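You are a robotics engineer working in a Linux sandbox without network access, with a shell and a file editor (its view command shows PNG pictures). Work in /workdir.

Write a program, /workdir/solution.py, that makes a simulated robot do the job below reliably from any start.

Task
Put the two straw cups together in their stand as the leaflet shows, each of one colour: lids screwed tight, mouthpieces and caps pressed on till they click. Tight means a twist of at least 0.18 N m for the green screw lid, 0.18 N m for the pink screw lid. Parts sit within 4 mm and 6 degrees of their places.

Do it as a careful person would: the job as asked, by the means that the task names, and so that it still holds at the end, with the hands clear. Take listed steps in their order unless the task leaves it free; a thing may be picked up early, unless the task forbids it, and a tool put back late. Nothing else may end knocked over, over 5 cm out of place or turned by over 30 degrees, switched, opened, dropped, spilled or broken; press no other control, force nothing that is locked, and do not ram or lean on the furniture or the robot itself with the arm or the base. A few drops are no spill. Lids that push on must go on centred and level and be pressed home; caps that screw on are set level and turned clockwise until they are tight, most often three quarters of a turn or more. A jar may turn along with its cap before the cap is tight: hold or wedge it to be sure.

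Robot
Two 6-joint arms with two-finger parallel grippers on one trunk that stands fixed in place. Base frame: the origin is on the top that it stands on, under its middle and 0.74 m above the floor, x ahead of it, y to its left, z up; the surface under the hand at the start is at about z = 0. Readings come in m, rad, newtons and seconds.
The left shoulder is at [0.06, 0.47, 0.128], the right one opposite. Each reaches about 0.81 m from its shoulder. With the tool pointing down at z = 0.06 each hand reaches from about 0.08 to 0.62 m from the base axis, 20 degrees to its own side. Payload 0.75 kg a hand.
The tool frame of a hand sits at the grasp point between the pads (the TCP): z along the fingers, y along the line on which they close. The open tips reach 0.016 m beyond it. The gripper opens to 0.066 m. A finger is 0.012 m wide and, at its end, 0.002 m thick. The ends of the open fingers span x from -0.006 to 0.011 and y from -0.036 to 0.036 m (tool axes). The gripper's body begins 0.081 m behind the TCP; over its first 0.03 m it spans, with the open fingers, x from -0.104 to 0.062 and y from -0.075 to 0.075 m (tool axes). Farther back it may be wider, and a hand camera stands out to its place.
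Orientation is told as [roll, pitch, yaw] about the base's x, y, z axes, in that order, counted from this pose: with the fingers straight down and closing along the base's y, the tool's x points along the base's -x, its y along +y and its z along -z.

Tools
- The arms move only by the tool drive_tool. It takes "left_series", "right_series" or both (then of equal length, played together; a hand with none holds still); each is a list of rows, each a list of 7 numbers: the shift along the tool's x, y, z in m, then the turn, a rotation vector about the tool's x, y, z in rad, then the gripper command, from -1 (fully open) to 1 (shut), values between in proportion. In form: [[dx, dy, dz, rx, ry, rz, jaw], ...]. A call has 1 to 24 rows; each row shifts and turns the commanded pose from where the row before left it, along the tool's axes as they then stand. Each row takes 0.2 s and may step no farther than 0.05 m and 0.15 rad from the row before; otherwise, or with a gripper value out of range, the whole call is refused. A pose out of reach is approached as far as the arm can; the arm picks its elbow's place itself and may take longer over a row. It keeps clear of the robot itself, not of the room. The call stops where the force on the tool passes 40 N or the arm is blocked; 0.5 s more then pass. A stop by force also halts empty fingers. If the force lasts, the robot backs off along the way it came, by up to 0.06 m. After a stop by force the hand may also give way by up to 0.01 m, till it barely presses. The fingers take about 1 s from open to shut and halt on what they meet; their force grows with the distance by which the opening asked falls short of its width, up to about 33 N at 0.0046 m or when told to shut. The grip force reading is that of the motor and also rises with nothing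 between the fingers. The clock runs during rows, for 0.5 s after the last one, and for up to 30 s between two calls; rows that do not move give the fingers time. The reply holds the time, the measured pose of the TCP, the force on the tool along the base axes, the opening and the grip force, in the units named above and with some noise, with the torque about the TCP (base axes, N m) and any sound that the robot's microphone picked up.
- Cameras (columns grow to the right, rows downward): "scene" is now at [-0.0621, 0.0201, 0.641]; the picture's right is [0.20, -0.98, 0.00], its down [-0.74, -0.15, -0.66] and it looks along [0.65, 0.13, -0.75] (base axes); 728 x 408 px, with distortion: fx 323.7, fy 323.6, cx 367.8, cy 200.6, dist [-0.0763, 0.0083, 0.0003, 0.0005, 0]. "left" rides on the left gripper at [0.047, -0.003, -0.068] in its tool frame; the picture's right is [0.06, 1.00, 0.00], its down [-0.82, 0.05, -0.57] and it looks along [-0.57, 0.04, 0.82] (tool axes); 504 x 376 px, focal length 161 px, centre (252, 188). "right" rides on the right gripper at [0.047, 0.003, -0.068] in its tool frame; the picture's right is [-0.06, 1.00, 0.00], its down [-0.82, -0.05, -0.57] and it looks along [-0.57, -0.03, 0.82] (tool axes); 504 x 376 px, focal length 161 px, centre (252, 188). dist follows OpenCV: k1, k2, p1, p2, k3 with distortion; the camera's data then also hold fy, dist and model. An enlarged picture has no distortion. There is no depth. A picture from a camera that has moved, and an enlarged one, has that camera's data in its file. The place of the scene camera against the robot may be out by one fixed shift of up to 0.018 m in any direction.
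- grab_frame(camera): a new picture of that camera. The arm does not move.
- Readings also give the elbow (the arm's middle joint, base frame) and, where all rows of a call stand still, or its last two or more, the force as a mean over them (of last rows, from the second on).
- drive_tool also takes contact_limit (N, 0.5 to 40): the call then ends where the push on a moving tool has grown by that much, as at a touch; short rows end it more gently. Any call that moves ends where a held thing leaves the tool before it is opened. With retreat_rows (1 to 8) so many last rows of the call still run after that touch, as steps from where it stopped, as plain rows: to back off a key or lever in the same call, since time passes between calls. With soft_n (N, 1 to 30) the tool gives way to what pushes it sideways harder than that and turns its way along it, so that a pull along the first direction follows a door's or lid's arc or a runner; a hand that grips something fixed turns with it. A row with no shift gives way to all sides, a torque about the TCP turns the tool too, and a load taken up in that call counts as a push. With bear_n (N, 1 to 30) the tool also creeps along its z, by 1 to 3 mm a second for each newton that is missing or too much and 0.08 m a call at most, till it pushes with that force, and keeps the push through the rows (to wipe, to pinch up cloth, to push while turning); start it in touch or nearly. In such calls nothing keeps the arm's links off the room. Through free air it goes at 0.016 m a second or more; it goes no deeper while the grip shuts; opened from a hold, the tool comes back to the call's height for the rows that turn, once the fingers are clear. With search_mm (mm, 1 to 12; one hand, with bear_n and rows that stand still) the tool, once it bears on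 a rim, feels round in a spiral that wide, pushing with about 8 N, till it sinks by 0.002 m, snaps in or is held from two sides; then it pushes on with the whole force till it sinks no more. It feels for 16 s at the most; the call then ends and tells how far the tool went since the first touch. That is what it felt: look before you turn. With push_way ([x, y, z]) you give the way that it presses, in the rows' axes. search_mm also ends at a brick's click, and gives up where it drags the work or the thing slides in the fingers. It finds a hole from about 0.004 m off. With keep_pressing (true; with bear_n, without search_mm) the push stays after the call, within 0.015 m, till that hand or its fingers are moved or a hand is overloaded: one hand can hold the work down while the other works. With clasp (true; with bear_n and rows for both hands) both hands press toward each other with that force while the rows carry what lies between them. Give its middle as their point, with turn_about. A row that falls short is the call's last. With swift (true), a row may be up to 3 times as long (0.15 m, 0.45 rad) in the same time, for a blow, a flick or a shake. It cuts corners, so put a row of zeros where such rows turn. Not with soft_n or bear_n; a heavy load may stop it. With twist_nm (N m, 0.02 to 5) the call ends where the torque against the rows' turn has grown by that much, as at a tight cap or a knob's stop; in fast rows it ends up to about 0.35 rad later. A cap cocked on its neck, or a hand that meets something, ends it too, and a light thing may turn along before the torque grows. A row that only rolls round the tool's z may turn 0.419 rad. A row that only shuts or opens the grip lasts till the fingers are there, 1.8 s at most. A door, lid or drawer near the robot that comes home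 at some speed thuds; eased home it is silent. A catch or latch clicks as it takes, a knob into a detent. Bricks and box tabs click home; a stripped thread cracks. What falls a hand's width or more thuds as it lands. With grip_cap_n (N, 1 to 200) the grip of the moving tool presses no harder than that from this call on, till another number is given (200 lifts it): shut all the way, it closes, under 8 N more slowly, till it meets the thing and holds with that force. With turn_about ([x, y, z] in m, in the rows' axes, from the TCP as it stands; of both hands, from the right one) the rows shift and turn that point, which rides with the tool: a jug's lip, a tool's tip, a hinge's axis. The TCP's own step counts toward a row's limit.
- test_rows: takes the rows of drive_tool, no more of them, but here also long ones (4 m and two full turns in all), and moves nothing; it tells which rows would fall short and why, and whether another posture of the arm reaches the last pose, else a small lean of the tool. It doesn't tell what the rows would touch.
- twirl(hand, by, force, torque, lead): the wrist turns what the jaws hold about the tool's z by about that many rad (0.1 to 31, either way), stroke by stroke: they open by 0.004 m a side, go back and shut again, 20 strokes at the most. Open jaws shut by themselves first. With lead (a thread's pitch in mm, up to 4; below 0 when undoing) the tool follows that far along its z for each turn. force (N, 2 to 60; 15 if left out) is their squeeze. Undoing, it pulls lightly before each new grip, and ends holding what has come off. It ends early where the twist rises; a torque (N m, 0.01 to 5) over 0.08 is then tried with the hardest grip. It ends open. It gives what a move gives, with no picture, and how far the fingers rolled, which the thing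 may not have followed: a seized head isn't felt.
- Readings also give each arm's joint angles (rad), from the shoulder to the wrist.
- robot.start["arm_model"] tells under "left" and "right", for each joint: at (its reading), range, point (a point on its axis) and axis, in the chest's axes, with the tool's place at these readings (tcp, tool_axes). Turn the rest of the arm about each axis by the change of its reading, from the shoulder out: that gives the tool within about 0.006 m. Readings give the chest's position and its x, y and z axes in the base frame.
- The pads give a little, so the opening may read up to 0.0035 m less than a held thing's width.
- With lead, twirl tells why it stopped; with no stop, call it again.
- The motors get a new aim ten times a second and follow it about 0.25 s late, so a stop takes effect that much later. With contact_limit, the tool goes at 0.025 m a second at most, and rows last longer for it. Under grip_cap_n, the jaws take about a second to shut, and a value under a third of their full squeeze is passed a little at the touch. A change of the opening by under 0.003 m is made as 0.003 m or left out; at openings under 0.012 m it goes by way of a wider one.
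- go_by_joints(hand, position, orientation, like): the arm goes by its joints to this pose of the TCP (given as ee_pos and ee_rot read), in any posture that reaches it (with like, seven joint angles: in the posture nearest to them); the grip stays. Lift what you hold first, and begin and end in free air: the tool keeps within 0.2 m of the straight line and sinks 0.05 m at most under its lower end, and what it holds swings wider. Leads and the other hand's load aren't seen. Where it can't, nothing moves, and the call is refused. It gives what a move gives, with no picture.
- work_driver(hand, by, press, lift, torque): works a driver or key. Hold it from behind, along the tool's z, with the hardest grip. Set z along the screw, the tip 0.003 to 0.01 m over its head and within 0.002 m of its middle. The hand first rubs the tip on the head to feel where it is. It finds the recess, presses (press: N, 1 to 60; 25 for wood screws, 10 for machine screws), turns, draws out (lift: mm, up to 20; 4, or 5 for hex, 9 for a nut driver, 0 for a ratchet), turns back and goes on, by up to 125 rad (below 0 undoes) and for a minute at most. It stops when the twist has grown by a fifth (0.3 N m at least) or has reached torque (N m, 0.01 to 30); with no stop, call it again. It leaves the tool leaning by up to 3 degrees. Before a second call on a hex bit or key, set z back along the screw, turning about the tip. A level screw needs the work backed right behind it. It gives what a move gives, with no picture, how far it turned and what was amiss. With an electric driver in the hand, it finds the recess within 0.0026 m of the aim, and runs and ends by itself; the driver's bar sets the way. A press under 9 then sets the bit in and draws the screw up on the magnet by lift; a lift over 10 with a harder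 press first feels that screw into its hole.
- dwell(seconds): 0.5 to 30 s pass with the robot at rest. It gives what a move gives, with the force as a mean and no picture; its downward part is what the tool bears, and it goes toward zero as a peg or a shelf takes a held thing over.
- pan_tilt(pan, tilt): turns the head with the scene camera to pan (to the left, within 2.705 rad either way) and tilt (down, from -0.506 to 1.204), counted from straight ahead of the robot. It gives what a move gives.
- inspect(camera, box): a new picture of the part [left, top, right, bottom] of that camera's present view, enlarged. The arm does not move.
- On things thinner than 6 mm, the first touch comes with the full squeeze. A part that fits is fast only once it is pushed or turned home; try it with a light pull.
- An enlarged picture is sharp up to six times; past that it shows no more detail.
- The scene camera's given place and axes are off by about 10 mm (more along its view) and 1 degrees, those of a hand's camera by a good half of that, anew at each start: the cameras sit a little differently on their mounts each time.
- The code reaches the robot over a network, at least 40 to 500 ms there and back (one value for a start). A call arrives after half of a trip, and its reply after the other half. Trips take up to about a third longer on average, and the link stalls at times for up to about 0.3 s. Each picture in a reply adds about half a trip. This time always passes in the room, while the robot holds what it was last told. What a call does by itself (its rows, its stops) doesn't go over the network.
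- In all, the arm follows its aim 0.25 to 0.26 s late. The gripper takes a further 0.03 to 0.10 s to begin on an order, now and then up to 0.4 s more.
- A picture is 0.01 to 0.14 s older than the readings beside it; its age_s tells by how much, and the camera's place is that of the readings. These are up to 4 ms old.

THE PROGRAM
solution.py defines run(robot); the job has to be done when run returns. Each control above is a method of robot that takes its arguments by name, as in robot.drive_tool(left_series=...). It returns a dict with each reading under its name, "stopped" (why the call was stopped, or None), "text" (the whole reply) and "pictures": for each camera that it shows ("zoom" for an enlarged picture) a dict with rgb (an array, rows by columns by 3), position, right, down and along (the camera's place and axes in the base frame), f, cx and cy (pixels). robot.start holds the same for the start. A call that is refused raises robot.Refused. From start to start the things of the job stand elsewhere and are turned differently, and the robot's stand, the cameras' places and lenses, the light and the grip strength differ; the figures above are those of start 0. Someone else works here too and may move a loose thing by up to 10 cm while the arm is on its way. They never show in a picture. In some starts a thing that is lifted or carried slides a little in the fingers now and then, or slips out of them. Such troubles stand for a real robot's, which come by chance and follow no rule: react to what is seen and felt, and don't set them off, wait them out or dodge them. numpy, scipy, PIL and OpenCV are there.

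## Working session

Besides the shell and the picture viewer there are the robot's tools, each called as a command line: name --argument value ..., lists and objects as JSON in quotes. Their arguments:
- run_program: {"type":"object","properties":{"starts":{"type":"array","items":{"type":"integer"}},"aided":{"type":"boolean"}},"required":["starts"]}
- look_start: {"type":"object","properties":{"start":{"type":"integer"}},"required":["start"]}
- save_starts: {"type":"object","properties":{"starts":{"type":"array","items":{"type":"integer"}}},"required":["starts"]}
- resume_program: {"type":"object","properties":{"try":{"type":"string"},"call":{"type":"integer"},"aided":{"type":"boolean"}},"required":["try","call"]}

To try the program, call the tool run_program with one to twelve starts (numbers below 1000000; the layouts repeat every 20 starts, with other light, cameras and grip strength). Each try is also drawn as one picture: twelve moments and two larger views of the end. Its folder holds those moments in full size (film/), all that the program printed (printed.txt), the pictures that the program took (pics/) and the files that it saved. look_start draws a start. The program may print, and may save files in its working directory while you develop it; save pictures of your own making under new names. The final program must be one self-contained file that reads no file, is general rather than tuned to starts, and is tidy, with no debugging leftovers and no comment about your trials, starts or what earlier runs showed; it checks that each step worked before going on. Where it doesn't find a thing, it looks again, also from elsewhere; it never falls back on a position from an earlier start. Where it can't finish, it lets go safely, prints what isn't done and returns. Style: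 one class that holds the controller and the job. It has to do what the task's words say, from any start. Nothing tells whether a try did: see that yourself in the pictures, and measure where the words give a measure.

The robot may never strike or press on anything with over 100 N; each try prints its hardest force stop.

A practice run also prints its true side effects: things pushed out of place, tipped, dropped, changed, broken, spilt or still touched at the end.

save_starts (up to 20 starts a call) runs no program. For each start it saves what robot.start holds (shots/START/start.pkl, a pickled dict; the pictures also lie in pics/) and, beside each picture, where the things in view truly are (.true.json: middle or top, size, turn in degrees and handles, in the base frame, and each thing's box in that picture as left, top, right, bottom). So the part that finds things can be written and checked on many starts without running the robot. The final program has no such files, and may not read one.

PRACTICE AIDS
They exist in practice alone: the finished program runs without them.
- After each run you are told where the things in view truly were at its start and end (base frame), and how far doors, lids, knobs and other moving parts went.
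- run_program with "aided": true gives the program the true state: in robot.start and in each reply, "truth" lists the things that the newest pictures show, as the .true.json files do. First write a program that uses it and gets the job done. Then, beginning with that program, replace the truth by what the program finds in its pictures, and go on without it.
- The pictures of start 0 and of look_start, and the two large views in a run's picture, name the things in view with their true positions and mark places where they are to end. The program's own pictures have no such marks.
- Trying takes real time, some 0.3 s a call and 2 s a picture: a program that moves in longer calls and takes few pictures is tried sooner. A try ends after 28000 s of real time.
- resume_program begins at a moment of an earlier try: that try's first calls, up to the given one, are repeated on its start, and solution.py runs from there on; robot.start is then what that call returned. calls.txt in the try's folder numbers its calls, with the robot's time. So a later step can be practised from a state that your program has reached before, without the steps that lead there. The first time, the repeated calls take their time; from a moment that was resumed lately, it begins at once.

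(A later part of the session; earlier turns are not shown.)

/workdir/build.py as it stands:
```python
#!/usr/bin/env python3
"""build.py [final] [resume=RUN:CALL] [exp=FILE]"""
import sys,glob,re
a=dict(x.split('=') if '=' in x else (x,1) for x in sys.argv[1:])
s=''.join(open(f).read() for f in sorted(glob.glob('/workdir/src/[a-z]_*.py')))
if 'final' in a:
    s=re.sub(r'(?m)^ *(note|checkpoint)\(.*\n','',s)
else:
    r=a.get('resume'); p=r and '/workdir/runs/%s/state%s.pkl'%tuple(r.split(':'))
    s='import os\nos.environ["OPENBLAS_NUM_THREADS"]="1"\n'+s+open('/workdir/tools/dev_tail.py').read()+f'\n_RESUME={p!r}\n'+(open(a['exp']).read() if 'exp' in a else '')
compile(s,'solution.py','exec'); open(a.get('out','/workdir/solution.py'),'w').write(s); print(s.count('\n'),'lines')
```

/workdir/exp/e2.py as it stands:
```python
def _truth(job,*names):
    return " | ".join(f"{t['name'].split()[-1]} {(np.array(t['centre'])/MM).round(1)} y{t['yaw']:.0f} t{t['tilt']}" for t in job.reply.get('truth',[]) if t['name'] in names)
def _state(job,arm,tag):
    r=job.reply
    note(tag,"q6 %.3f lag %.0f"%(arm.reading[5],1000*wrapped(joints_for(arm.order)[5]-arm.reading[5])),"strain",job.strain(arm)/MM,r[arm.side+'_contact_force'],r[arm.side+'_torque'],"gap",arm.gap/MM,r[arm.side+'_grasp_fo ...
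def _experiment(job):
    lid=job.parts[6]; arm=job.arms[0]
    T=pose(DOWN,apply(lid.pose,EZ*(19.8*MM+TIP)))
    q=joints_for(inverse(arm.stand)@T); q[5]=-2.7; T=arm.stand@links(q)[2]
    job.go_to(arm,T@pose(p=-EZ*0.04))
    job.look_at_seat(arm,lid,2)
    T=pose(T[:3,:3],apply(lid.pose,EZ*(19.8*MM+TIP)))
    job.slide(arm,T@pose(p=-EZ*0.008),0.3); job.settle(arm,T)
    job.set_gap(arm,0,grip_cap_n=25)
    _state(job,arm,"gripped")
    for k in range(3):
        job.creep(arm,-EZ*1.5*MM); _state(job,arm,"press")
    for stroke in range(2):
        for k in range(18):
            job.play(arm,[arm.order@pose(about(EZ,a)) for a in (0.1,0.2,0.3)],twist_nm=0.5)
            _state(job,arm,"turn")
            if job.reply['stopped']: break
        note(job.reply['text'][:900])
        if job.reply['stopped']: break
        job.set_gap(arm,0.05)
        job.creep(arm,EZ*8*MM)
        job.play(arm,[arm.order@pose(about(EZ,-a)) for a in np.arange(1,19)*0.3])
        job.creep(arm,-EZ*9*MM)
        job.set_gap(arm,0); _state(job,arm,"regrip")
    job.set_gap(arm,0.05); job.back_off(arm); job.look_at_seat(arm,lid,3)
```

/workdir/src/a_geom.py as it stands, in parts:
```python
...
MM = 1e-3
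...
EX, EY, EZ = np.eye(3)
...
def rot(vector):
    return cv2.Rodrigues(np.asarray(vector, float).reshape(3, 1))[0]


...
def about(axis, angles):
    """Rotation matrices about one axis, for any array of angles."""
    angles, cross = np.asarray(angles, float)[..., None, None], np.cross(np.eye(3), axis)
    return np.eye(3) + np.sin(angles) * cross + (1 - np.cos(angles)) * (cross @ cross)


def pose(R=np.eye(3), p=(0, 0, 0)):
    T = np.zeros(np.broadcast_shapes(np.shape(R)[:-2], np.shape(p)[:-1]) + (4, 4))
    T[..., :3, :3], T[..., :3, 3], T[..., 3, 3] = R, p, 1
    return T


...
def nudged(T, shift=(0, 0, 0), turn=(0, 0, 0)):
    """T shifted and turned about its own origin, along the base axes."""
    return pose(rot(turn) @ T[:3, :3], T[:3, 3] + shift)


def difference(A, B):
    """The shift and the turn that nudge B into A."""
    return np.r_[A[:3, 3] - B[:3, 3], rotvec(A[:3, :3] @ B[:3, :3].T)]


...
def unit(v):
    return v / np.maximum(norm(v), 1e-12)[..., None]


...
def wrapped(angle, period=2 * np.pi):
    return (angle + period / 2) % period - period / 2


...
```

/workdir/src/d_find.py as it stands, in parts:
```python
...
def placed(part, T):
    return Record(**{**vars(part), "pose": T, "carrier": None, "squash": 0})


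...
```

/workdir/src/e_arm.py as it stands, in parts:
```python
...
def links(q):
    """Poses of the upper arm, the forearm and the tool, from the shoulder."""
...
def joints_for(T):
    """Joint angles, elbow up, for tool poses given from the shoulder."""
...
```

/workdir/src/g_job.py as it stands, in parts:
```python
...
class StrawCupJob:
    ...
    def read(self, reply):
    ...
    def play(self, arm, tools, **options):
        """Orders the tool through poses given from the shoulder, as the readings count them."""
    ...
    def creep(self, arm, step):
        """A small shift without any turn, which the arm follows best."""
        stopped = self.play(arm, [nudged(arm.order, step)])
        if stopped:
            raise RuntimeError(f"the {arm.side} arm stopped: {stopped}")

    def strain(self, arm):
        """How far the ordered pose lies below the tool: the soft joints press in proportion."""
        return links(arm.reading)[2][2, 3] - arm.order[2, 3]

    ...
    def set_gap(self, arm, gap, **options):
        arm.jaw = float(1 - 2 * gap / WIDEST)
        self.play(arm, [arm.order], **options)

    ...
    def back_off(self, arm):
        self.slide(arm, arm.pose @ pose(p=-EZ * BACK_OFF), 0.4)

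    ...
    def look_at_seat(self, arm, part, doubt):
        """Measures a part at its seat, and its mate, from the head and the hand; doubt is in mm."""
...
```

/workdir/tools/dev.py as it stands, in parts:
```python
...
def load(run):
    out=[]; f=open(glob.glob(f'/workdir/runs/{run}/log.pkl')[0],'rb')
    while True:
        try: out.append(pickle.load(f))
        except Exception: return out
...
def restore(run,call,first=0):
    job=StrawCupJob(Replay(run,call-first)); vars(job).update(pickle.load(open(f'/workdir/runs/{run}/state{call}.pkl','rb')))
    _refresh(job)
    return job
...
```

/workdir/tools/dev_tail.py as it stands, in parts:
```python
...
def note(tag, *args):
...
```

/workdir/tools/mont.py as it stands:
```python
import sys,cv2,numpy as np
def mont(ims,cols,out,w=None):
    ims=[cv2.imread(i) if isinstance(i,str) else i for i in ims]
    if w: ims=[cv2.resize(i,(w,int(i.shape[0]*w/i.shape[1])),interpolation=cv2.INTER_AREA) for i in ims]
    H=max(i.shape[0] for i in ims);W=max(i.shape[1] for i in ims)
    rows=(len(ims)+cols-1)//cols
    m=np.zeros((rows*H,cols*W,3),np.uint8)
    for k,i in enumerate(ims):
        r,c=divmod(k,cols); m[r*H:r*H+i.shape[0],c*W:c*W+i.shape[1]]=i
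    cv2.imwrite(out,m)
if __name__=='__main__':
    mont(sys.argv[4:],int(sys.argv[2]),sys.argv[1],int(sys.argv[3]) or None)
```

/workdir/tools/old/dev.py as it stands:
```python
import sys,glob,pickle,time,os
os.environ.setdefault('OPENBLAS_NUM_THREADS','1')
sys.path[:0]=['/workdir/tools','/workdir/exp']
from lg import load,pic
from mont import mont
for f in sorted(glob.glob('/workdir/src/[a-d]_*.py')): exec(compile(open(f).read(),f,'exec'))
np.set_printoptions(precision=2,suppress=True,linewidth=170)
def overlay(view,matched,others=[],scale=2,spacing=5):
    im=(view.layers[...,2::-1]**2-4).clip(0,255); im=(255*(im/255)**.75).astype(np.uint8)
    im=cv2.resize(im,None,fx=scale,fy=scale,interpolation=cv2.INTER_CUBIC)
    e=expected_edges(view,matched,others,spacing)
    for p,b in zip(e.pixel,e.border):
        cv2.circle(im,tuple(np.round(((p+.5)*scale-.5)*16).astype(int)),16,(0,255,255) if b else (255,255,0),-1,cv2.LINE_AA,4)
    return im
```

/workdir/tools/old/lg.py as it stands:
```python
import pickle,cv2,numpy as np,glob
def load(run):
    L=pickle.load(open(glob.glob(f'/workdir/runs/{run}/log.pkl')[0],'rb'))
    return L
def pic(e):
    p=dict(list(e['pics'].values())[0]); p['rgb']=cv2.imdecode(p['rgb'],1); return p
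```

```bash
cd /workdir; cat runs/019_start1/notes.txt | sed 's/  */ /g' | cut -c1-230
```

```text
[444 o2] measure [-2.5 1.51 2.23 -0.35 -0.29 -0.23] ((green screw lid 0.99 68 0.97 165) (green cup 0.57 7 1.00 15)) 
[444 o2] off green screw lid [-0.64 -0.15 0.42] 0.67 0.00 mate [-0.03 67.23 20.03] 0.44
[445 o2] slid [-0.6 -0.91 -4.1 0.28 0.39 -0.14]
[445 o2] settle [ -0.68 -0.87 -12.12]
[446 o2] settle [-0.9 -0.86 -7.82]
[447 o2] settle [-1.31 -0.24 -3.61]
[448 o2] settle [0.59 0.48 0.11]
[449 o2] gripped q6 -2.726 lag -2 strain 5.73 (1.80 -2.00 6.10) (0.12 0.24 -0.03) gap 37.00 21.60 cup [311. 117. 65.] y164 t1 | ring [311. 117. 74.] y90 t1 | lid [310. 117. 117.] y-46 t1
[450 o2] press q6 -2.726 lag -2 strain 7.13 (-0.60 0.20 7.10) (0.11 0.26 -0.02) gap 37.00 22.20 cup [311. 117. 65.] y164 t1 | ring [311. 117. 74.] y90 t1 | lid [310. 117. 117.] y-46 t1
[451 o2] press q6 -2.727 lag -1 strain 8.53 (1.70 0.30 8.70) (0.12 0.23 -0.03) gap 37.00 22.30 cup [311. 117. 65.] y164 t1 | ring [311. 117. 74.] y90 t1 | lid [310. 116. 117.] y-46 t1
[452 o2] press q6 -2.726 lag -1 strain 9.53 (1.40 -1.40 13.50) (0.17 0.23 -0.02) gap 37.00 22.10 cup [311. 117. 65.] y164 t1 | ring [311. 116. 74.] y90 t1 | lid [311. 116. 117.] y-46 t1
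[453 o2] turn q6 -2.435 lag 8 strain 9.43 (-1.70 3.00 8.90) (0.06 -0.03 0.00) gap 37.00 22.10 cup [311. 117. 65.] y164 t1 | ring [311. 116. 74.] y89 t1 | lid [311. 116. 117.] y-63 t1
[454 o2] turn q6 -2.141 lag 14 strain 9.13 (-1.60 2.80 8.40) (-0.05 0.11 0.03) gap 37.00 21.90 cup [311. 117. 65.] y164 t1 | ring [312. 116. 74.] y89 t1 | lid [311. 116. 117.] y-80 t1
[455 o2] turn q6 -1.840 lag 13 strain 9.03 (-0.50 1.60 7.40) (0.04 0.20 0.06) gap 37.00 21.50 cup [311. 117. 65.] y163 t1 | ring [312. 116. 74.] y89 t1 | lid [311. 116. 117.] y-97 t1
[456 o2] turn q6 -1.540 lag 13 strain 8.63 (-0.10 0.30 8.00) (0.10 0.10 0.02) gap 37.00 21.90 cup [311. 117. 65.] y163 t0 | ring [312. 116. 74.] y88 t0 | lid [311. 116. 116.] y-114 t0
[457 o2] turn q6 -1.236 lag 9 strain 8.73 (1.40 -0.30 12.10) (0.37 0.09 -0.01) gap 37.00 22.40 cup [311. 117. 65.] y163 t0 | ring [312. 116. 74.] y88 t0 | lid [311. 116. 116.] y-131 t0
[458 o2] turn q6 -0.933 lag 6 strain 8.63 (-1.50 3.00 7.50) (0.15 0.00 0.00) gap 37.00 22.30 cup [311. 117. 65.] y162 t0 | ring [312. 116. 74.] y88 t0 | lid [311. 117. 116.] y-149 t0
[459 o2] turn q6 -0.642 lag 15 strain 8.43 (-1.90 2.90 4.60) (-0.05 0.05 0.05) gap 37.00 22.50 cup [311. 117. 65.] y162 t0 | ring [312. 116. 74.] y87 t0 | lid [311. 117. 116.] y-166 t0
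[460 o2] turn q6 -0.341 lag 14 strain 8.33 (-2.60 3.20 5.70) (0.00 0.11 0.05) gap 37.00 22.20 cup [311. 117. 65.] y162 t0 | ring [312. 116. 74.] y87 t0 | lid [311. 116. 116.] y177 t0
[461 o2] turn q6 -0.036 lag 8 strain 7.93 (1.50 1.50 7.30) (0.24 0.21 0.02) gap 37.00 21.90 cup [311. 117. 65.] y162 t0 | ring [312. 116. 74.] y87 t0 | lid [311. 116. 115.] y160 t0
[462 o2] turn q6 0.269 lag 4 strain 7.73 (-2.40 4.90 2.80) (-0.13 -0.13 0.00) gap 37.00 22.30 cup [311. 117. 65.] y161 t0 | ring [312. 116. 74.] y87 t0 | lid [311. 116. 115.] y142 t0
[463 o2] turn q6 0.566 lag 7 strain 7.53 (1.10 0.80 9.70) (0.27 0.25 0.01) gap 36.90 22.70 cup [311. 116. 65.] y161 t0 | ring [312. 116. 74.] y86 t0 | lid [311. 116. 115.] y125 t0
[464 o2] turn q6 0.861 lag 11 strain 7.43 (0.00 1.60 4.90) (0.14 0.11 0.01) gap 37.00 22.00 cup [311. 116. 65.] y161 t0 | ring [312. 116. 74.] y86 t0 | lid [311. 116. 115.] y108 t0
[465 o2] turn q6 1.165 lag 7 strain 6.93 (0.40 0.80 5.90) (0.22 0.16 0.01) gap 37.00 22.20 cup [311. 116. 65.] y160 t0 | ring [312. 116. 74.] y86 t0 | lid [311. 116. 115.] y91 t0
[466 o2] turn q6 1.464 lag 8 strain 6.73 (-2.30 3.20 4.40) (-0.14 0.03 0.07) gap 37.00 21.80 cup [311. 116. 65.] y160 t0 | ring [312. 116. 74.] y85 t0 | lid [311. 116. 115.] y74 t0
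[467 o2] turn q6 1.765 lag 7 strain 6.53 (-0.30 1.90 4.40) (0.15 0.02 0.04) gap 37.00 21.60 cup [311. 116. 65.] y160 t0 | ring [312. 116. 74.] y85 t0 | lid [311. 116. 114.] y57 t0
[468 o2] turn q6 2.062 lag 11 strain 6.53 (-1.00 0.10 3.50) (0.05 -0.04 0.03) gap 37.00 21.80 cup [311. 116. 65.] y159 t0 | ring [312. 116. 74.] y85 t0 | lid [311. 116. 114.] y40 t0
[469 o2] turn q6 2.366 lag 7 strain 6.43 (-1.90 3.00 1.70) (-0.08 -0.18 0.02) gap 37.00 22.20 cup [311. 116. 65.] y159 t0 | ring [311. 116. 74.] y84 t0 | lid [311. 116. 114.] y22 t0
[470 o2] turn q6 2.663 lag 10 strain 6.23 (0.00 0.50 3.80) (0.21 0.04 0.00) gap 37.00 21.80 cup [310. 116. 65.] y153 t0 | ring [311. 116. 74.] y79 t0 | lid [310. 116. 114.] y5 t0
[470 o2] time: 610.0
left_ee_pos: [0.31, 0.1208, 0.1386]
left_ee_rot: [0.051, -0.044, 2.714]
left_contact_force: [0.0, 0.5, 3.8]
left_torque: [0.21, 0.04, 0.0]
left_finger_gap: 0.037
left_grasp_force: 21.8
left_joint angles: [0.92, 0.274, 0.0, 1.508, 0.066, 1.374, -2.663]
left_elbow: [0.1439, 0.3601, 0.401]
right_ee_pos: [0.276, -0.5601, 0.2849]
right_ee_rot: [0.04, 0.005, -0.045]
right_contact_force: [-0.5, -0.1, 0.0]
right_torque: [0.01, 0.0, 0.03]
right_finger_gap: 0.0226
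right_grasp_force: 0.0
right_joint angles: [-0.426, -0.384, 0.0, 1.766, 0.035, 1.778, -0.374]
right_elbow: [0.008, -0.446, 0.4292]
left joints allow a turn about the tool's z of: [0.349, -5.585]
chest position: [0.0001, 0.0001, 0.128]
chest axes: [[1.0, 0.0, 0.0], [0.0, 1.0, 0.0], [0.0, 0.0, 1.0]]
head pan, tilt: [0.049, 1.0]
[475 o2] regrip q6 -2.726 lag -1 strain 7.23 (1.30 -2.00 8.30) (0.11 -0.04 -0.03) gap 36.70 22.60 cup [310. 116. 65.] y153 t0 | ring [311. 115. 74.] y79 t0 | lid [310. 115. 114.] y5 t1
[476 o2] turn q6 -2.436 lag 9 strain 7.13 (2.10 -1.30 7.60) (0.00 0.09 0.02) gap 36.70 22.90 cup [311. 116. 65.] y152 t0 | ring [311. 115. 74.] y77 t0 | lid [311. 115. 114.] y-11 t0
[477 o2] turn q6 -2.137 lag 10 strain 6.83 (1.00 -1.50 8.30) (0.03 0.14 0.05) gap 36.70 22.50 cup [311. 116. 65.] y150 t0 | ring [311. 115. 74.] y76 t0 | lid [311. 116. 113.] y-29 t0
[478 o2] turn q6 -1.840 lag 13 strain 6.63 (0.40 -0.10 7.10) (-0.06 0.05 0.04) gap 36.70 22.90 cup [311. 116. 65.] y150 t0 | ring [312. 115. 74.] y75 t0 | lid [311. 115. 113.] y-46 t0
[479 o2] turn q6 -1.540 lag 13 strain 6.53 (2.00 -0.80 6.10) (-0.13 0.08 0.02) gap 36.70 22.60 cup [312. 116. 65.] y149 t0 | ring [312. 115. 74.] y74 t0 | lid [311. 115. 113.] y-63 t0
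[480 o2] turn q6 -1.238 lag 11 strain 6.33 (1.30 -1.10 5.90) (-0.08 0.09 0.01) gap 36.70 22.70 cup [312. 116. 65.] y148 t0 | ring [312. 115. 74.] y74 t0 | lid [311. 116. 113.] y-80 t0
[481 o2] turn q6 -0.937 lag 10 strain 5.93 (-1.60 2.40 3.20) (-0.21 0.01 0.07) gap 36.70 22.20 cup [312. 116. 65.] y148 t0 | ring [312. 115. 74.] y73 t0 | lid [312. 116. 113.] y-97 t0
[482 o2] turn q6 -0.637 lag 9 strain 5.73 (-0.10 0.80 3.50) (-0.15 -0.01 0.05) gap 36.70 22.80 cup [312. 116. 65.] y148 t0 | ring [312. 115. 74.] y73 t0 | lid [312. 116. 113.] y-115 t0
[483 o2] turn q6 -0.337 lag 10 strain 5.63 (-2.70 3.40 2.80) (-0.14 -0.03 0.06) gap 36.70 22.30 cup [312. 116. 65.] y148 t0 | ring [312. 115. 74.] y73 t0 | lid [312. 116. 112.] y-132 t0
[484 o2] turn q6 -0.038 lag 11 strain 5.43 (0.60 -1.00 5.20) (0.17 0.10 0.07) gap 36.70 22.90 cup [312. 116. 65.] y148 t0 | ring [312. 115. 74.] y73 t0 | lid [312. 116. 112.] y-149 t0
[485 o2] turn q6 0.260 lag 12 strain 5.33 (1.70 -0.30 4.30) (0.04 0.08 0.03) gap 36.70 22.70 cup [312. 116. 65.] y147 t0 | ring [312. 115. 74.] y73 t0 | lid [311. 116. 112.] y-166 t0
[486 o2] turn q6 0.562 lag 11 strain 5.13 (1.30 -0.80 4.70) (0.17 0.09 0.03) gap 36.70 22.40 cup [312. 116. 65.] y146 t0 | ring [312. 115. 74.] y72 t0 | lid [311. 116. 112.] y177 t0
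[487 o2] turn q6 0.862 lag 11 strain 4.93 (-1.20 1.40 1.10) (-0.03 -0.11 0.04) gap 36.70 22.90 cup [311. 116. 65.] y145 t0 | ring [312. 115. 74.] y70 t0 | lid [311. 116. 112.] y160 t0
[488 o2] turn q6 1.162 lag 11 strain 4.73 (0.20 0.10 2.70) (0.07 0.04 0.03) gap 36.70 22.80 cup [311. 116. 65.] y142 t0 | ring [311. 115. 74.] y67 t0 | lid [311. 116. 111.] y142 t0
[489 o2] turn q6 1.464 lag 9 strain 4.53 (2.20 0.00 2.50) (0.10 0.04 -0.01) gap 36.70 22.40 cup [311. 116. 65.] y140 t0 | ring [311. 115. 74.] y65 t0 | lid [311. 116. 111.] y125 t0
[490 o2] turn q6 1.762 lag 11 strain 4.33 (2.00 -1.20 3.90) (0.12 0.10 0.02) gap 36.70 22.10 cup [311. 116. 65.] y135 t0 | ring [311. 116. 74.] y61 t0 | lid [311. 116. 111.] y108 t0
[491 o2] turn q6 2.059 lag 13 strain 4.33 (-0.20 -0.10 2.40) (0.03 -0.03 0.04) gap 36.70 22.80 cup [311. 116. 65.] y124 t0 | ring [311. 115. 74.] y49 t0 | lid [311. 116. 111.] y91 t0
[492 o2] turn q6 2.365 lag 7 strain 4.33 (1.00 -1.90 3.10) (0.01 -0.02 -0.01) gap 36.70 22.80 cup [311. 116. 65.] y107 t0 | ring [311. 116. 74.] y32 t0 | lid [311. 116. 111.] y73 t0
[493 o2] turn q6 2.666 lag 7 strain 4.33 (1.30 -2.60 3.50) (0.04 0.02 0.02) gap 36.70 22.60 cup [311. 116. 65.] y89 t0 | ring [310. 116. 74.] y15 t0 | lid [311. 116. 111.] y56 t0
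[493 o2] time: 646.1
left_ee_pos: [0.3106, 0.1209, 0.1357]
left_ee_rot: [0.049, -0.044, 2.712]
left_contact_force: [1.3, -2.6, 3.5]
left_torque: [0.04, 0.02, 0.02]
left_finger_gap: 0.0367
left_grasp_force: 22.6
left_joint angles: [0.918, 0.278, 0.0, 1.511, 0.065, 1.367, -2.667]
left_elbow: [0.1448, 0.3591, 0.4001]
right_ee_pos: [0.276, -0.56, 0.2849]
right_ee_rot: [0.04, 0.005, -0.045]
right_contact_force: [0.2, -0.2, -0.3]
right_torque: [-0.02, 0.0, 0.04]
right_finger_gap: 0.0226
right_grasp_force: 0.0
right_joint angles: [-0.424, -0.384, 0.0, 1.766, 0.035, 1.778, -0.372]
right_elbow: [0.008, -0.446, 0.4292]
left joints allow a turn about the tool's z of: [0.349, -5.585]
chest position: [0.0001, 0.0001, 0.128]
chest axes: [[1.0, 0.0, 0.0], [0.0, 1.0, 0.0], [0.0, 0.0, 1.0]]
head pan, tilt: [0.049, 1.0]
[498 o2] regrip q6 -2.723 lag -4 strain 5.43 (1.60 -0.90 4.10) (0.02 -0.01 -0.02) gap 35.90 22.00 cup [311. 116. 65.] y89 t0 | ring [311. 116. 74.] y14 t0 | lid [310. 116. 111.] y56 t0
[500 o2] slid [ 0.72 -0.78 3.59 -0.44 -0.33 -0.11]
[502 o4] measure [-2.77 1.16 2.53 -0.07 -0.4 -0.07] ((green screw lid 0.95 60 0.90 183) (green cup 0.20 10 0.95 19)) 
[502 o4] off green screw lid [-0.75 -0.08 -5.36] 0.41 0.00 mate [-0.3 66.38 20.02] 0.39
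[502 o4] cpu 1.42 sim 659.20
```

```bash
cd /workdir && python3 - <<'E'
s=open('exp/e2.py').read()
s=s[:s.index("    for k in range(3):")]+'''
    inward=unit((arm.shoulder-arm.pose[:3,3])*(1,1,0)); centre=arm.pose[:3,3].copy()
    def press(F):
        for k in range(14):
            f=job.reply['left_contact_force'][2]
            if f>F-1: break
            d=np.clip((F-f)*0.3,0.7,2.5)*MM; e=(centre-arm.pose[:3,3])*(1,1,0)
            job.creep(arm,d*(0.55*inward-EZ)+0.5*e); note("e",(centre-arm.pose[:3,3])/MM); _state(job,arm,"press")
    def turn(a,n,**o):
        job.play(arm,[nudged(arm.order@pose(about(EZ,b)),-EZ*b*4*MM/2/np.pi) for b in np.linspace(0,a,n+1)[1:]],**o); _state(job,arm,"turn")
    press(10)
    turn(5.4,16,twist_nm=0.3)
    job.creep(arm,EZ*2*MM); job.set_gap(arm,0.05)
    job.creep(arm,EZ*8*MM)
    job.play(arm,[arm.order@pose(about(EZ,-a)) for a in np.arange(1,19)*0.3])
    job.creep(arm,-EZ*8*MM)
    job.set_gap(arm,0); _state(job,arm,"regrip")
    press(10)
    turn(3.3,11,twist_nm=0.3)
    press(25)
    for k in range(13):
        turn(0.15,3)
        if job.reply['stopped'] or abs(job.reply['left_torque'][2])>0.45: break
    job.set_gap(arm,0.05); job.back_off(arm); job.look_at_seat(arm,lid,3)
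'''
s=s.replace('''f"{t['name'].split()[-1]} {(np.array(t['centre'])/MM).round(1)} y{t['yaw']:.0f} t{t['tilt']}"''','''f"{t['name'].split()[-1]} {(np.array(t['centre'])/MM).astype(int)} y{t['yaw']:.0f} t{t['tilt']}"''').replace('"green handle ring",','')
open('exp/e3.py','w').write(s)
E
./build.py resume=018_start1:440 exp=exp/e3.py
```

```text
1639 lines
```

resume_program --try "018_start1" --call 440 --aided true

```text
start 1: the program ran to its end; ended at 630 s after 44 calls; force stops 0; side effects: none; picture: runs/020_start1/film.png
truly, at the start (base frame, m): green cup middle [0.116, 0.27, 0.046], turned 154.0 degrees; green handle ring middle [0.298, 0.379, 0.033], turned 167.0 degrees; green valve straw middle [0.273, 0.29, 0.027], turned -33.0 degrees; pink cup middle [0.211, 0.153, 0.055], turned -170.0 degrees; pink handle ring middle [0.388, -0.235, 0.039], turned -90.0 degrees; pink valve straw middle [0.488, -0.218, 0.057], turned 110.0 degrees; green screw lid middle [0.187, 0.035, 0.023], turned -75.0 degrees; green mouthpiece middle [0.211, 0.222, 0.017], turned -75.0 degrees; green dust cap middle [0.499, 0.395, 0.022], turned -19.0 degrees; pink screw lid middle [0.225, -0.24, 0.023], turned -90.0 degrees; pink mouthpiece middle [0.235, -0.07, 0.017], turned -59.0 degrees; pink dust cap middle [0.145, -0.091, 0.022], turned -18.0 degrees; white cup stand middle [0.31, 0.05, 0.024], turned -90.0 degrees; straw cup board middle [0.31, 0.05, 0.044], turned -90.0 degrees; straw cup leaflet middle [0.59, 0.079, 0.133], turned -89.0 degrees
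truly, at the end (base frame, m): green cup middle [0.311, 0.117, 0.065], turned 145.0 degrees; green handle ring middle [0.311, 0.116, 0.074], turned 71.0 degrees; green valve straw middle [0.311, 0.117, 0.088], turned 53.0 degrees; pink cup middle [0.311, -0.018, 0.065], turned -170.0 degrees; pink handle ring middle [0.311, -0.018, 0.074], turned -90.0 degrees; pink valve straw middle [0.311, -0.018, 0.088], turned 136.0 degrees; green screw lid middle [0.311, 0.117, 0.111], turned 109.0 degrees; green mouthpiece middle [0.211, 0.222, 0.017], turned -75.0 degrees; green dust cap middle [0.499, 0.395, 0.022], turned -19.0 degrees; pink screw lid middle [0.225, -0.24, 0.023], turned -90.0 degrees; pink mouthpiece middle [0.235, -0.07, 0.017], turned -59.0 degrees; pink dust cap middle [0.145, -0.091, 0.022], turned -18.0 degrees; white cup stand middle [0.311, 0.05, 0.024], turned -90.0 degrees; straw cup board middle [0.31, 0.05, 0.044], turned -90.0 degrees; straw cup leaflet middle [0.59, 0.079, 0.133], turned -89.0 degrees
```

```bash
cd /workdir; tail -n +8 runs/020_start1/notes.txt | sed 's/  */ /g' | cut -c1-230
```

```text
[449 o2] gripped q6 -2.723 lag 1 strain 5.48 (1.70 -2.70 7.30) (0.12 0.16 -0.05) gap 37.00 21.90 cup [311 117 65] y164 t0 | lid [311 117 117] y-46 t0
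[450 o2] e [0. 0. 0.]
[450 o2] press q6 -2.723 lag 2 strain 6.29 (1.20 -2.10 7.60) (0.13 0.08 -0.01) gap 37.00 22.40 cup [311 117 65] y164 t0 | lid [311 117 117] y-46 t0
[451 o2] e [0.01 0.11 0.09]
[451 o2] press q6 -2.723 lag 2 strain 6.91 (1.60 -2.60 8.90) (0.19 0.12 -0.03) gap 37.00 22.10 cup [311 117 65] y164 t0 | lid [311 117 117] y-46 t0
[452 o2] e [ 0.2 -0.07 0.05]
[452 o2] press q6 -2.724 lag 3 strain 7.61 (-1.80 1.50 6.10) (-0.12 -0.17 -0.01) gap 37.00 22.10 cup [311 117 65] y164 t0 | lid [311 117 117] y-46 t0
[453 o2] e [ 0.2 -0.17 0.05]
[453 o2] press q6 -2.724 lag 3 strain 8.78 (1.10 -1.40 8.60) (0.07 -0.04 -0.03) gap 37.00 22.10 cup [311 117 65] y164 t0 | lid [311 117 117] y-46 t0
[454 o2] e [ 0.3 -0.17 0.05]
[454 o2] press q6 -2.724 lag 4 strain 9.48 (0.50 -1.80 8.20) (0.02 0.00 0.00) gap 37.00 22.10 cup [311 117 65] y164 t0 | lid [311 117 117] y-46 t0
[455 o2] e [ 0.2 -0.17 0.05]
[455 o2] press q6 -2.724 lag 4 strain 10.18 (1.60 -3.40 11.20) (0.20 0.07 -0.03) gap 37.00 21.90 cup [311 117 65] y164 t0 | lid [311 117 117] y-46 t0
[456 o2] turn q6 2.671 lag 11 strain 9.92 (1.40 -2.20 10.30) (0.27 0.02 0.06) gap 37.00 22.30 cup [311 117 65] y162 t0 | lid [311 117 114] y5 t0
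[462 o2] regrip q6 -2.720 lag 1 strain 7.92 (0.50 -1.00 8.60) (0.22 0.02 -0.04) gap 36.70 22.80 cup [311 117 65] y162 t0 | lid [311 117 114] y5 t0
[463 o2] e [ 0.56 -1.09 3.78]
[463 o2] press q6 -2.720 lag 0 strain 8.62 (1.00 -0.20 9.20) (0.21 0.01 -0.02) gap 36.70 23.20 cup [311 117 65] y162 t0 | lid [311 117 114] y5 t0
[464 o2] turn q6 0.565 lag 16 strain 8.72 (-1.50 -0.60 3.60) (-0.15 0.03 0.05) gap 36.70 22.70 cup [310 117 65] y159 t1 | lid [310 117 112] y176 t1
[465 o2] e [1.19 0.03 6.08]
[465 o2] press q6 0.572 lag 11 strain 10.92 (2.60 -4.60 12.20) (0.32 0.15 0.03) gap 36.70 22.50 cup [310 117 65] y159 t0 | lid [310 117 112] y176 t0
[466 o2] e [ 1.29 -0.15 6.15]
[466 o2] press q6 0.575 lag 10 strain 13.32 (2.30 -4.50 16.10) (0.36 0.16 0.00) gap 36.70 22.30 cup [310 117 65] y159 t0 | lid [310 117 112] y176 t0
[467 o2] e [ 1.5 -0.45 6.14]
[467 o2] press q6 0.578 lag 9 strain 15.82 (2.20 -4.20 16.90) (0.34 0.23 -0.04) gap 36.70 22.40 cup [310 117 65] y158 t1 | lid [310 117 112] y176 t1
[468 o2] e [ 1.71 -0.64 6.1 ]
[468 o2] press q6 0.579 lag 10 strain 18.25 (1.30 -3.60 19.20) (0.46 0.29 -0.01) gap 36.70 22.80 cup [310 117 65] y158 t1 | lid [310 117 112] y176 t1
[469 o2] e [ 1.92 -0.43 6.1 ]
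[469 o2] press q6 0.581 lag 9 strain 19.99 (-0.10 -2.50 22.00) (0.53 0.40 0.00) gap 36.70 22.60 cup [310 117 65] y158 t1 | lid [310 117 112] y175 t1
[470 o2] e [ 1.83 -0.23 6.1 ]
[470 o2] press q6 0.584 lag 8 strain 20.89 (-0.10 -1.30 23.50) (0.56 0.46 0.02) gap 36.70 22.70 cup [311 117 65] y158 t1 | lid [310 117 112] y175 t1
[471 o2] e [ 1.73 -0.21 6.08]
[471 o2] press q6 0.584 lag 10 strain 21.59 (-0.60 -1.20 23.80) (0.54 0.41 -0.04) gap 36.70 22.80 cup [311 117 65] y158 t1 | lid [310 117 112] y175 t1
[472 o2] e [ 1.54 -0.12 6.08]
[472 o2] press q6 0.586 lag 10 strain 22.29 (-0.70 -0.80 25.10) (0.48 0.47 -0.05) gap 36.70 22.30 cup [311 117 65] y158 t1 | lid [310 117 112] y175 t1
[473 o2] turn q6 0.737 lag 9 strain 22.39 (-0.10 -0.60 24.10) (0.37 0.47 0.01) gap 36.70 22.50 cup [311 117 65] y158 t1 | lid [311 117 111] y167 t1
[474 o2] turn q6 0.886 lag 9 strain 22.48 (-1.70 0.90 21.70) (0.34 0.47 0.05) gap 36.70 22.40 cup [311 117 65] y157 t1 | lid [311 117 111] y158 t1
[475 o2] turn q6 1.035 lag 11 strain 22.48 (-3.40 0.80 22.30) (0.30 0.37 0.05) gap 36.70 22.80 cup [311 117 65] y157 t1 | lid [311 117 111] y150 t1
[476 o2] turn q6 1.188 lag 8 strain 22.57 (-1.90 -0.30 22.10) (0.40 0.42 0.02) gap 36.70 22.50 cup [312 117 65] y157 t1 | lid [311 117 111] y141 t1
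[477 o2] turn q6 1.333 lag 12 strain 22.57 (-3.40 2.40 22.80) (0.43 0.31 0.01) gap 36.70 22.90 cup [312 117 65] y157 t1 | lid [311 118 111] y133 t1
[478 o2] turn q6 1.481 lag 14 strain 22.76 (-3.10 1.80 22.40) (0.48 0.43 0.07) gap 36.70 22.40 cup [312 117 65] y156 t1 | lid [311 117 111] y124 t1
[479 o2] turn q6 1.617 lag 29 strain 23.26 (-2.30 -0.80 26.20) (0.82 0.58 0.13) gap 36.90 22.80 cup [311 117 65] y151 t1 | lid [310 117 111] y116 t1
[480 o2] turn q6 1.732 lag 64 strain 23.35 (-1.80 -2.10 26.00) (0.71 0.48 0.49) gap 36.90 22.80 cup [310 117 65] y147 t1 | lid [310 117 111] y110 t1
[482 o2] slid [ 0.61 -0.3 2.49 -0.37 -0.16 -0.48]
[484 o4] measure [-2.57 -0.07 0.78 0.06 -0.28 0.24] ((green screw lid 0.81 53 0.74 184) (green cup 0.27 11 1.00 17)) 
[484 o4] off green screw lid [-0.2 0.22 -6.07] 0.69 0.00 mate [-0.16 66.75 20.02] 0.41
[484 o4] cpu 1.31 sim 629.00
```

```bash
cd /workdir
cat > tools/k.py <<'E'
from dev import *
L=load('020_start1'); job=restore('018_start1',440,300); arm=job.arms[0]
rows=[]
for n,k,r in L[1:]:
    if n!='drive_tool': continue
    for row in k.get('left_series',[]): arm.order=arm.order@pose(rot(row[3:6]),row[:3])
    job.read(r); q=arm.reading
    J=np.array([difference(links(q+d)[2],links(q)[2])/1e-5 for d in np.eye(6)*1e-5])
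    tau=-J@np.r_[r['left_contact_force'],r['left_torque']]
    rows.append(np.r_[wrapped(joints_for(arm.order)-q)*1e3,tau])
rows=np.array(rows); print(rows[6:-2:2].round(2)); print(rows[-5:-2])
for j in range(6):
    p=np.polyfit(rows[6:-2,j],rows[6:-2,6+j],1); print(j,p[0]*1e3,-p[1]/p[0],np.std(rows[6:-2,6+j]-np.polyval(p,rows[6:-2,j])))
print([t for t in L[-4][2]['truth'] if 'green screw' in t['name']])
E
python3 tools/k.py
```

```text
[[  0.32  17.28   0.07   4.97   2.15   0.53   0.14   2.89   2.76   0.21   0.42  -0.04]
 [  0.66  16.76   5.75   4.82  -0.76   1.09   0.13   3.55   3.16   0.16   0.36  -0.01]
 [  1.72  18.76   9.33   3.21  -2.31   2.6   -0.     3.63   2.95   0.03   0.31  -0.03]
 [  2.07  18.27  14.85   3.16  -7.3    3.27   0.33   4.55   4.03   0.24   0.51  -0.02]
 [  0.9   18.22   7.13   5.56   2.12   4.51   0.11   3.55   2.29   0.07  -0.01   0.01]
 [  1.23  12.75  -5.84   5.33   1.21   2.66   0.51  -0.81  -1.79   0.14  -0.8   -0.04]
 [  1.51  18.06   7.47   2.08  -4.93  -0.25  -0.6    1.39   1.    -0.29  -0.08  -0.03]
 [  0.95  19.5    7.67   4.24  -4.21  -0.34  -0.28   3.76   2.71  -0.13  -0.04  -0.01]
 [  4.44  19.76  15.22   5.1   -7.31   9.88   0.21   4.84   4.6    0.25   0.68   0.05]
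 [  6.71  26.2   22.72   5.68 -11.11   8.35   0.32   6.78   5.79   0.36   0.53  -0.01]
 [  9.76  34.56  24.87   6.38 -11.35   8.4    0.66   8.73   6.34   0.61  -0.23   0.05]
 [ 13.32  38.01  25.33   5.31 -13.29   9.41   0.55   9.5    6.51   0.54  -0.5    0.01]
 [ 10.61  40.83  23.54  12.69 -10.98   7.7    0.17   9.73   6.66   0.58  -0.41   0.06]
 [ 10.48  43.23  20.33  13.37  -9.46   9.86   0.93   9.09   5.41   0.86  -0.93   0.09]
 [ 10.03  43.95  19.68  11.95  -9.99  11.63   0.57   9.24   5.15   0.54  -1.24   0.05]
 [ 11.36  43.93  22.02  13.   -12.97  27.69   0.87  10.2    6.54   0.82  -1.06   0.2 ]]
[[  9.48  44.2   19.94  12.85 -10.81  13.33   0.56   8.95   5.09   0.64  -1.23   0.12]
 [ 11.36  43.93  22.02  13.   -12.97  27.69   0.87  10.2    6.54   0.82  -1.06   0.2 ]
 [ 11.62  46.05  19.23  13.32  -9.75  63.08   0.66  10.24   7.     0.97  -0.61   0.55]]
0 45.47209235373452 -1.379250845520112 0.23206304805289232
1 273.2065309989343 6.645988275542185 1.1182239069032522
2 244.23811976822404 -2.340660144707687 0.7562342221908305
3 65.82087829355594 1.545606315464865 0.17199603659646107
4 42.23527403519793 -1.8279823493511735 0.5039417460726797
5 8.890400743425227 3.671441356839734 0.029651175358630384
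[{'name': 'green screw lid', 'centre': [0.31, 0.12, 0.112], 'size': [0.06, 0.06, 0.027], 'yaw': 109.0, 'tilt': 2, 'foot_top_z': [0.097, 0.127]}]
```

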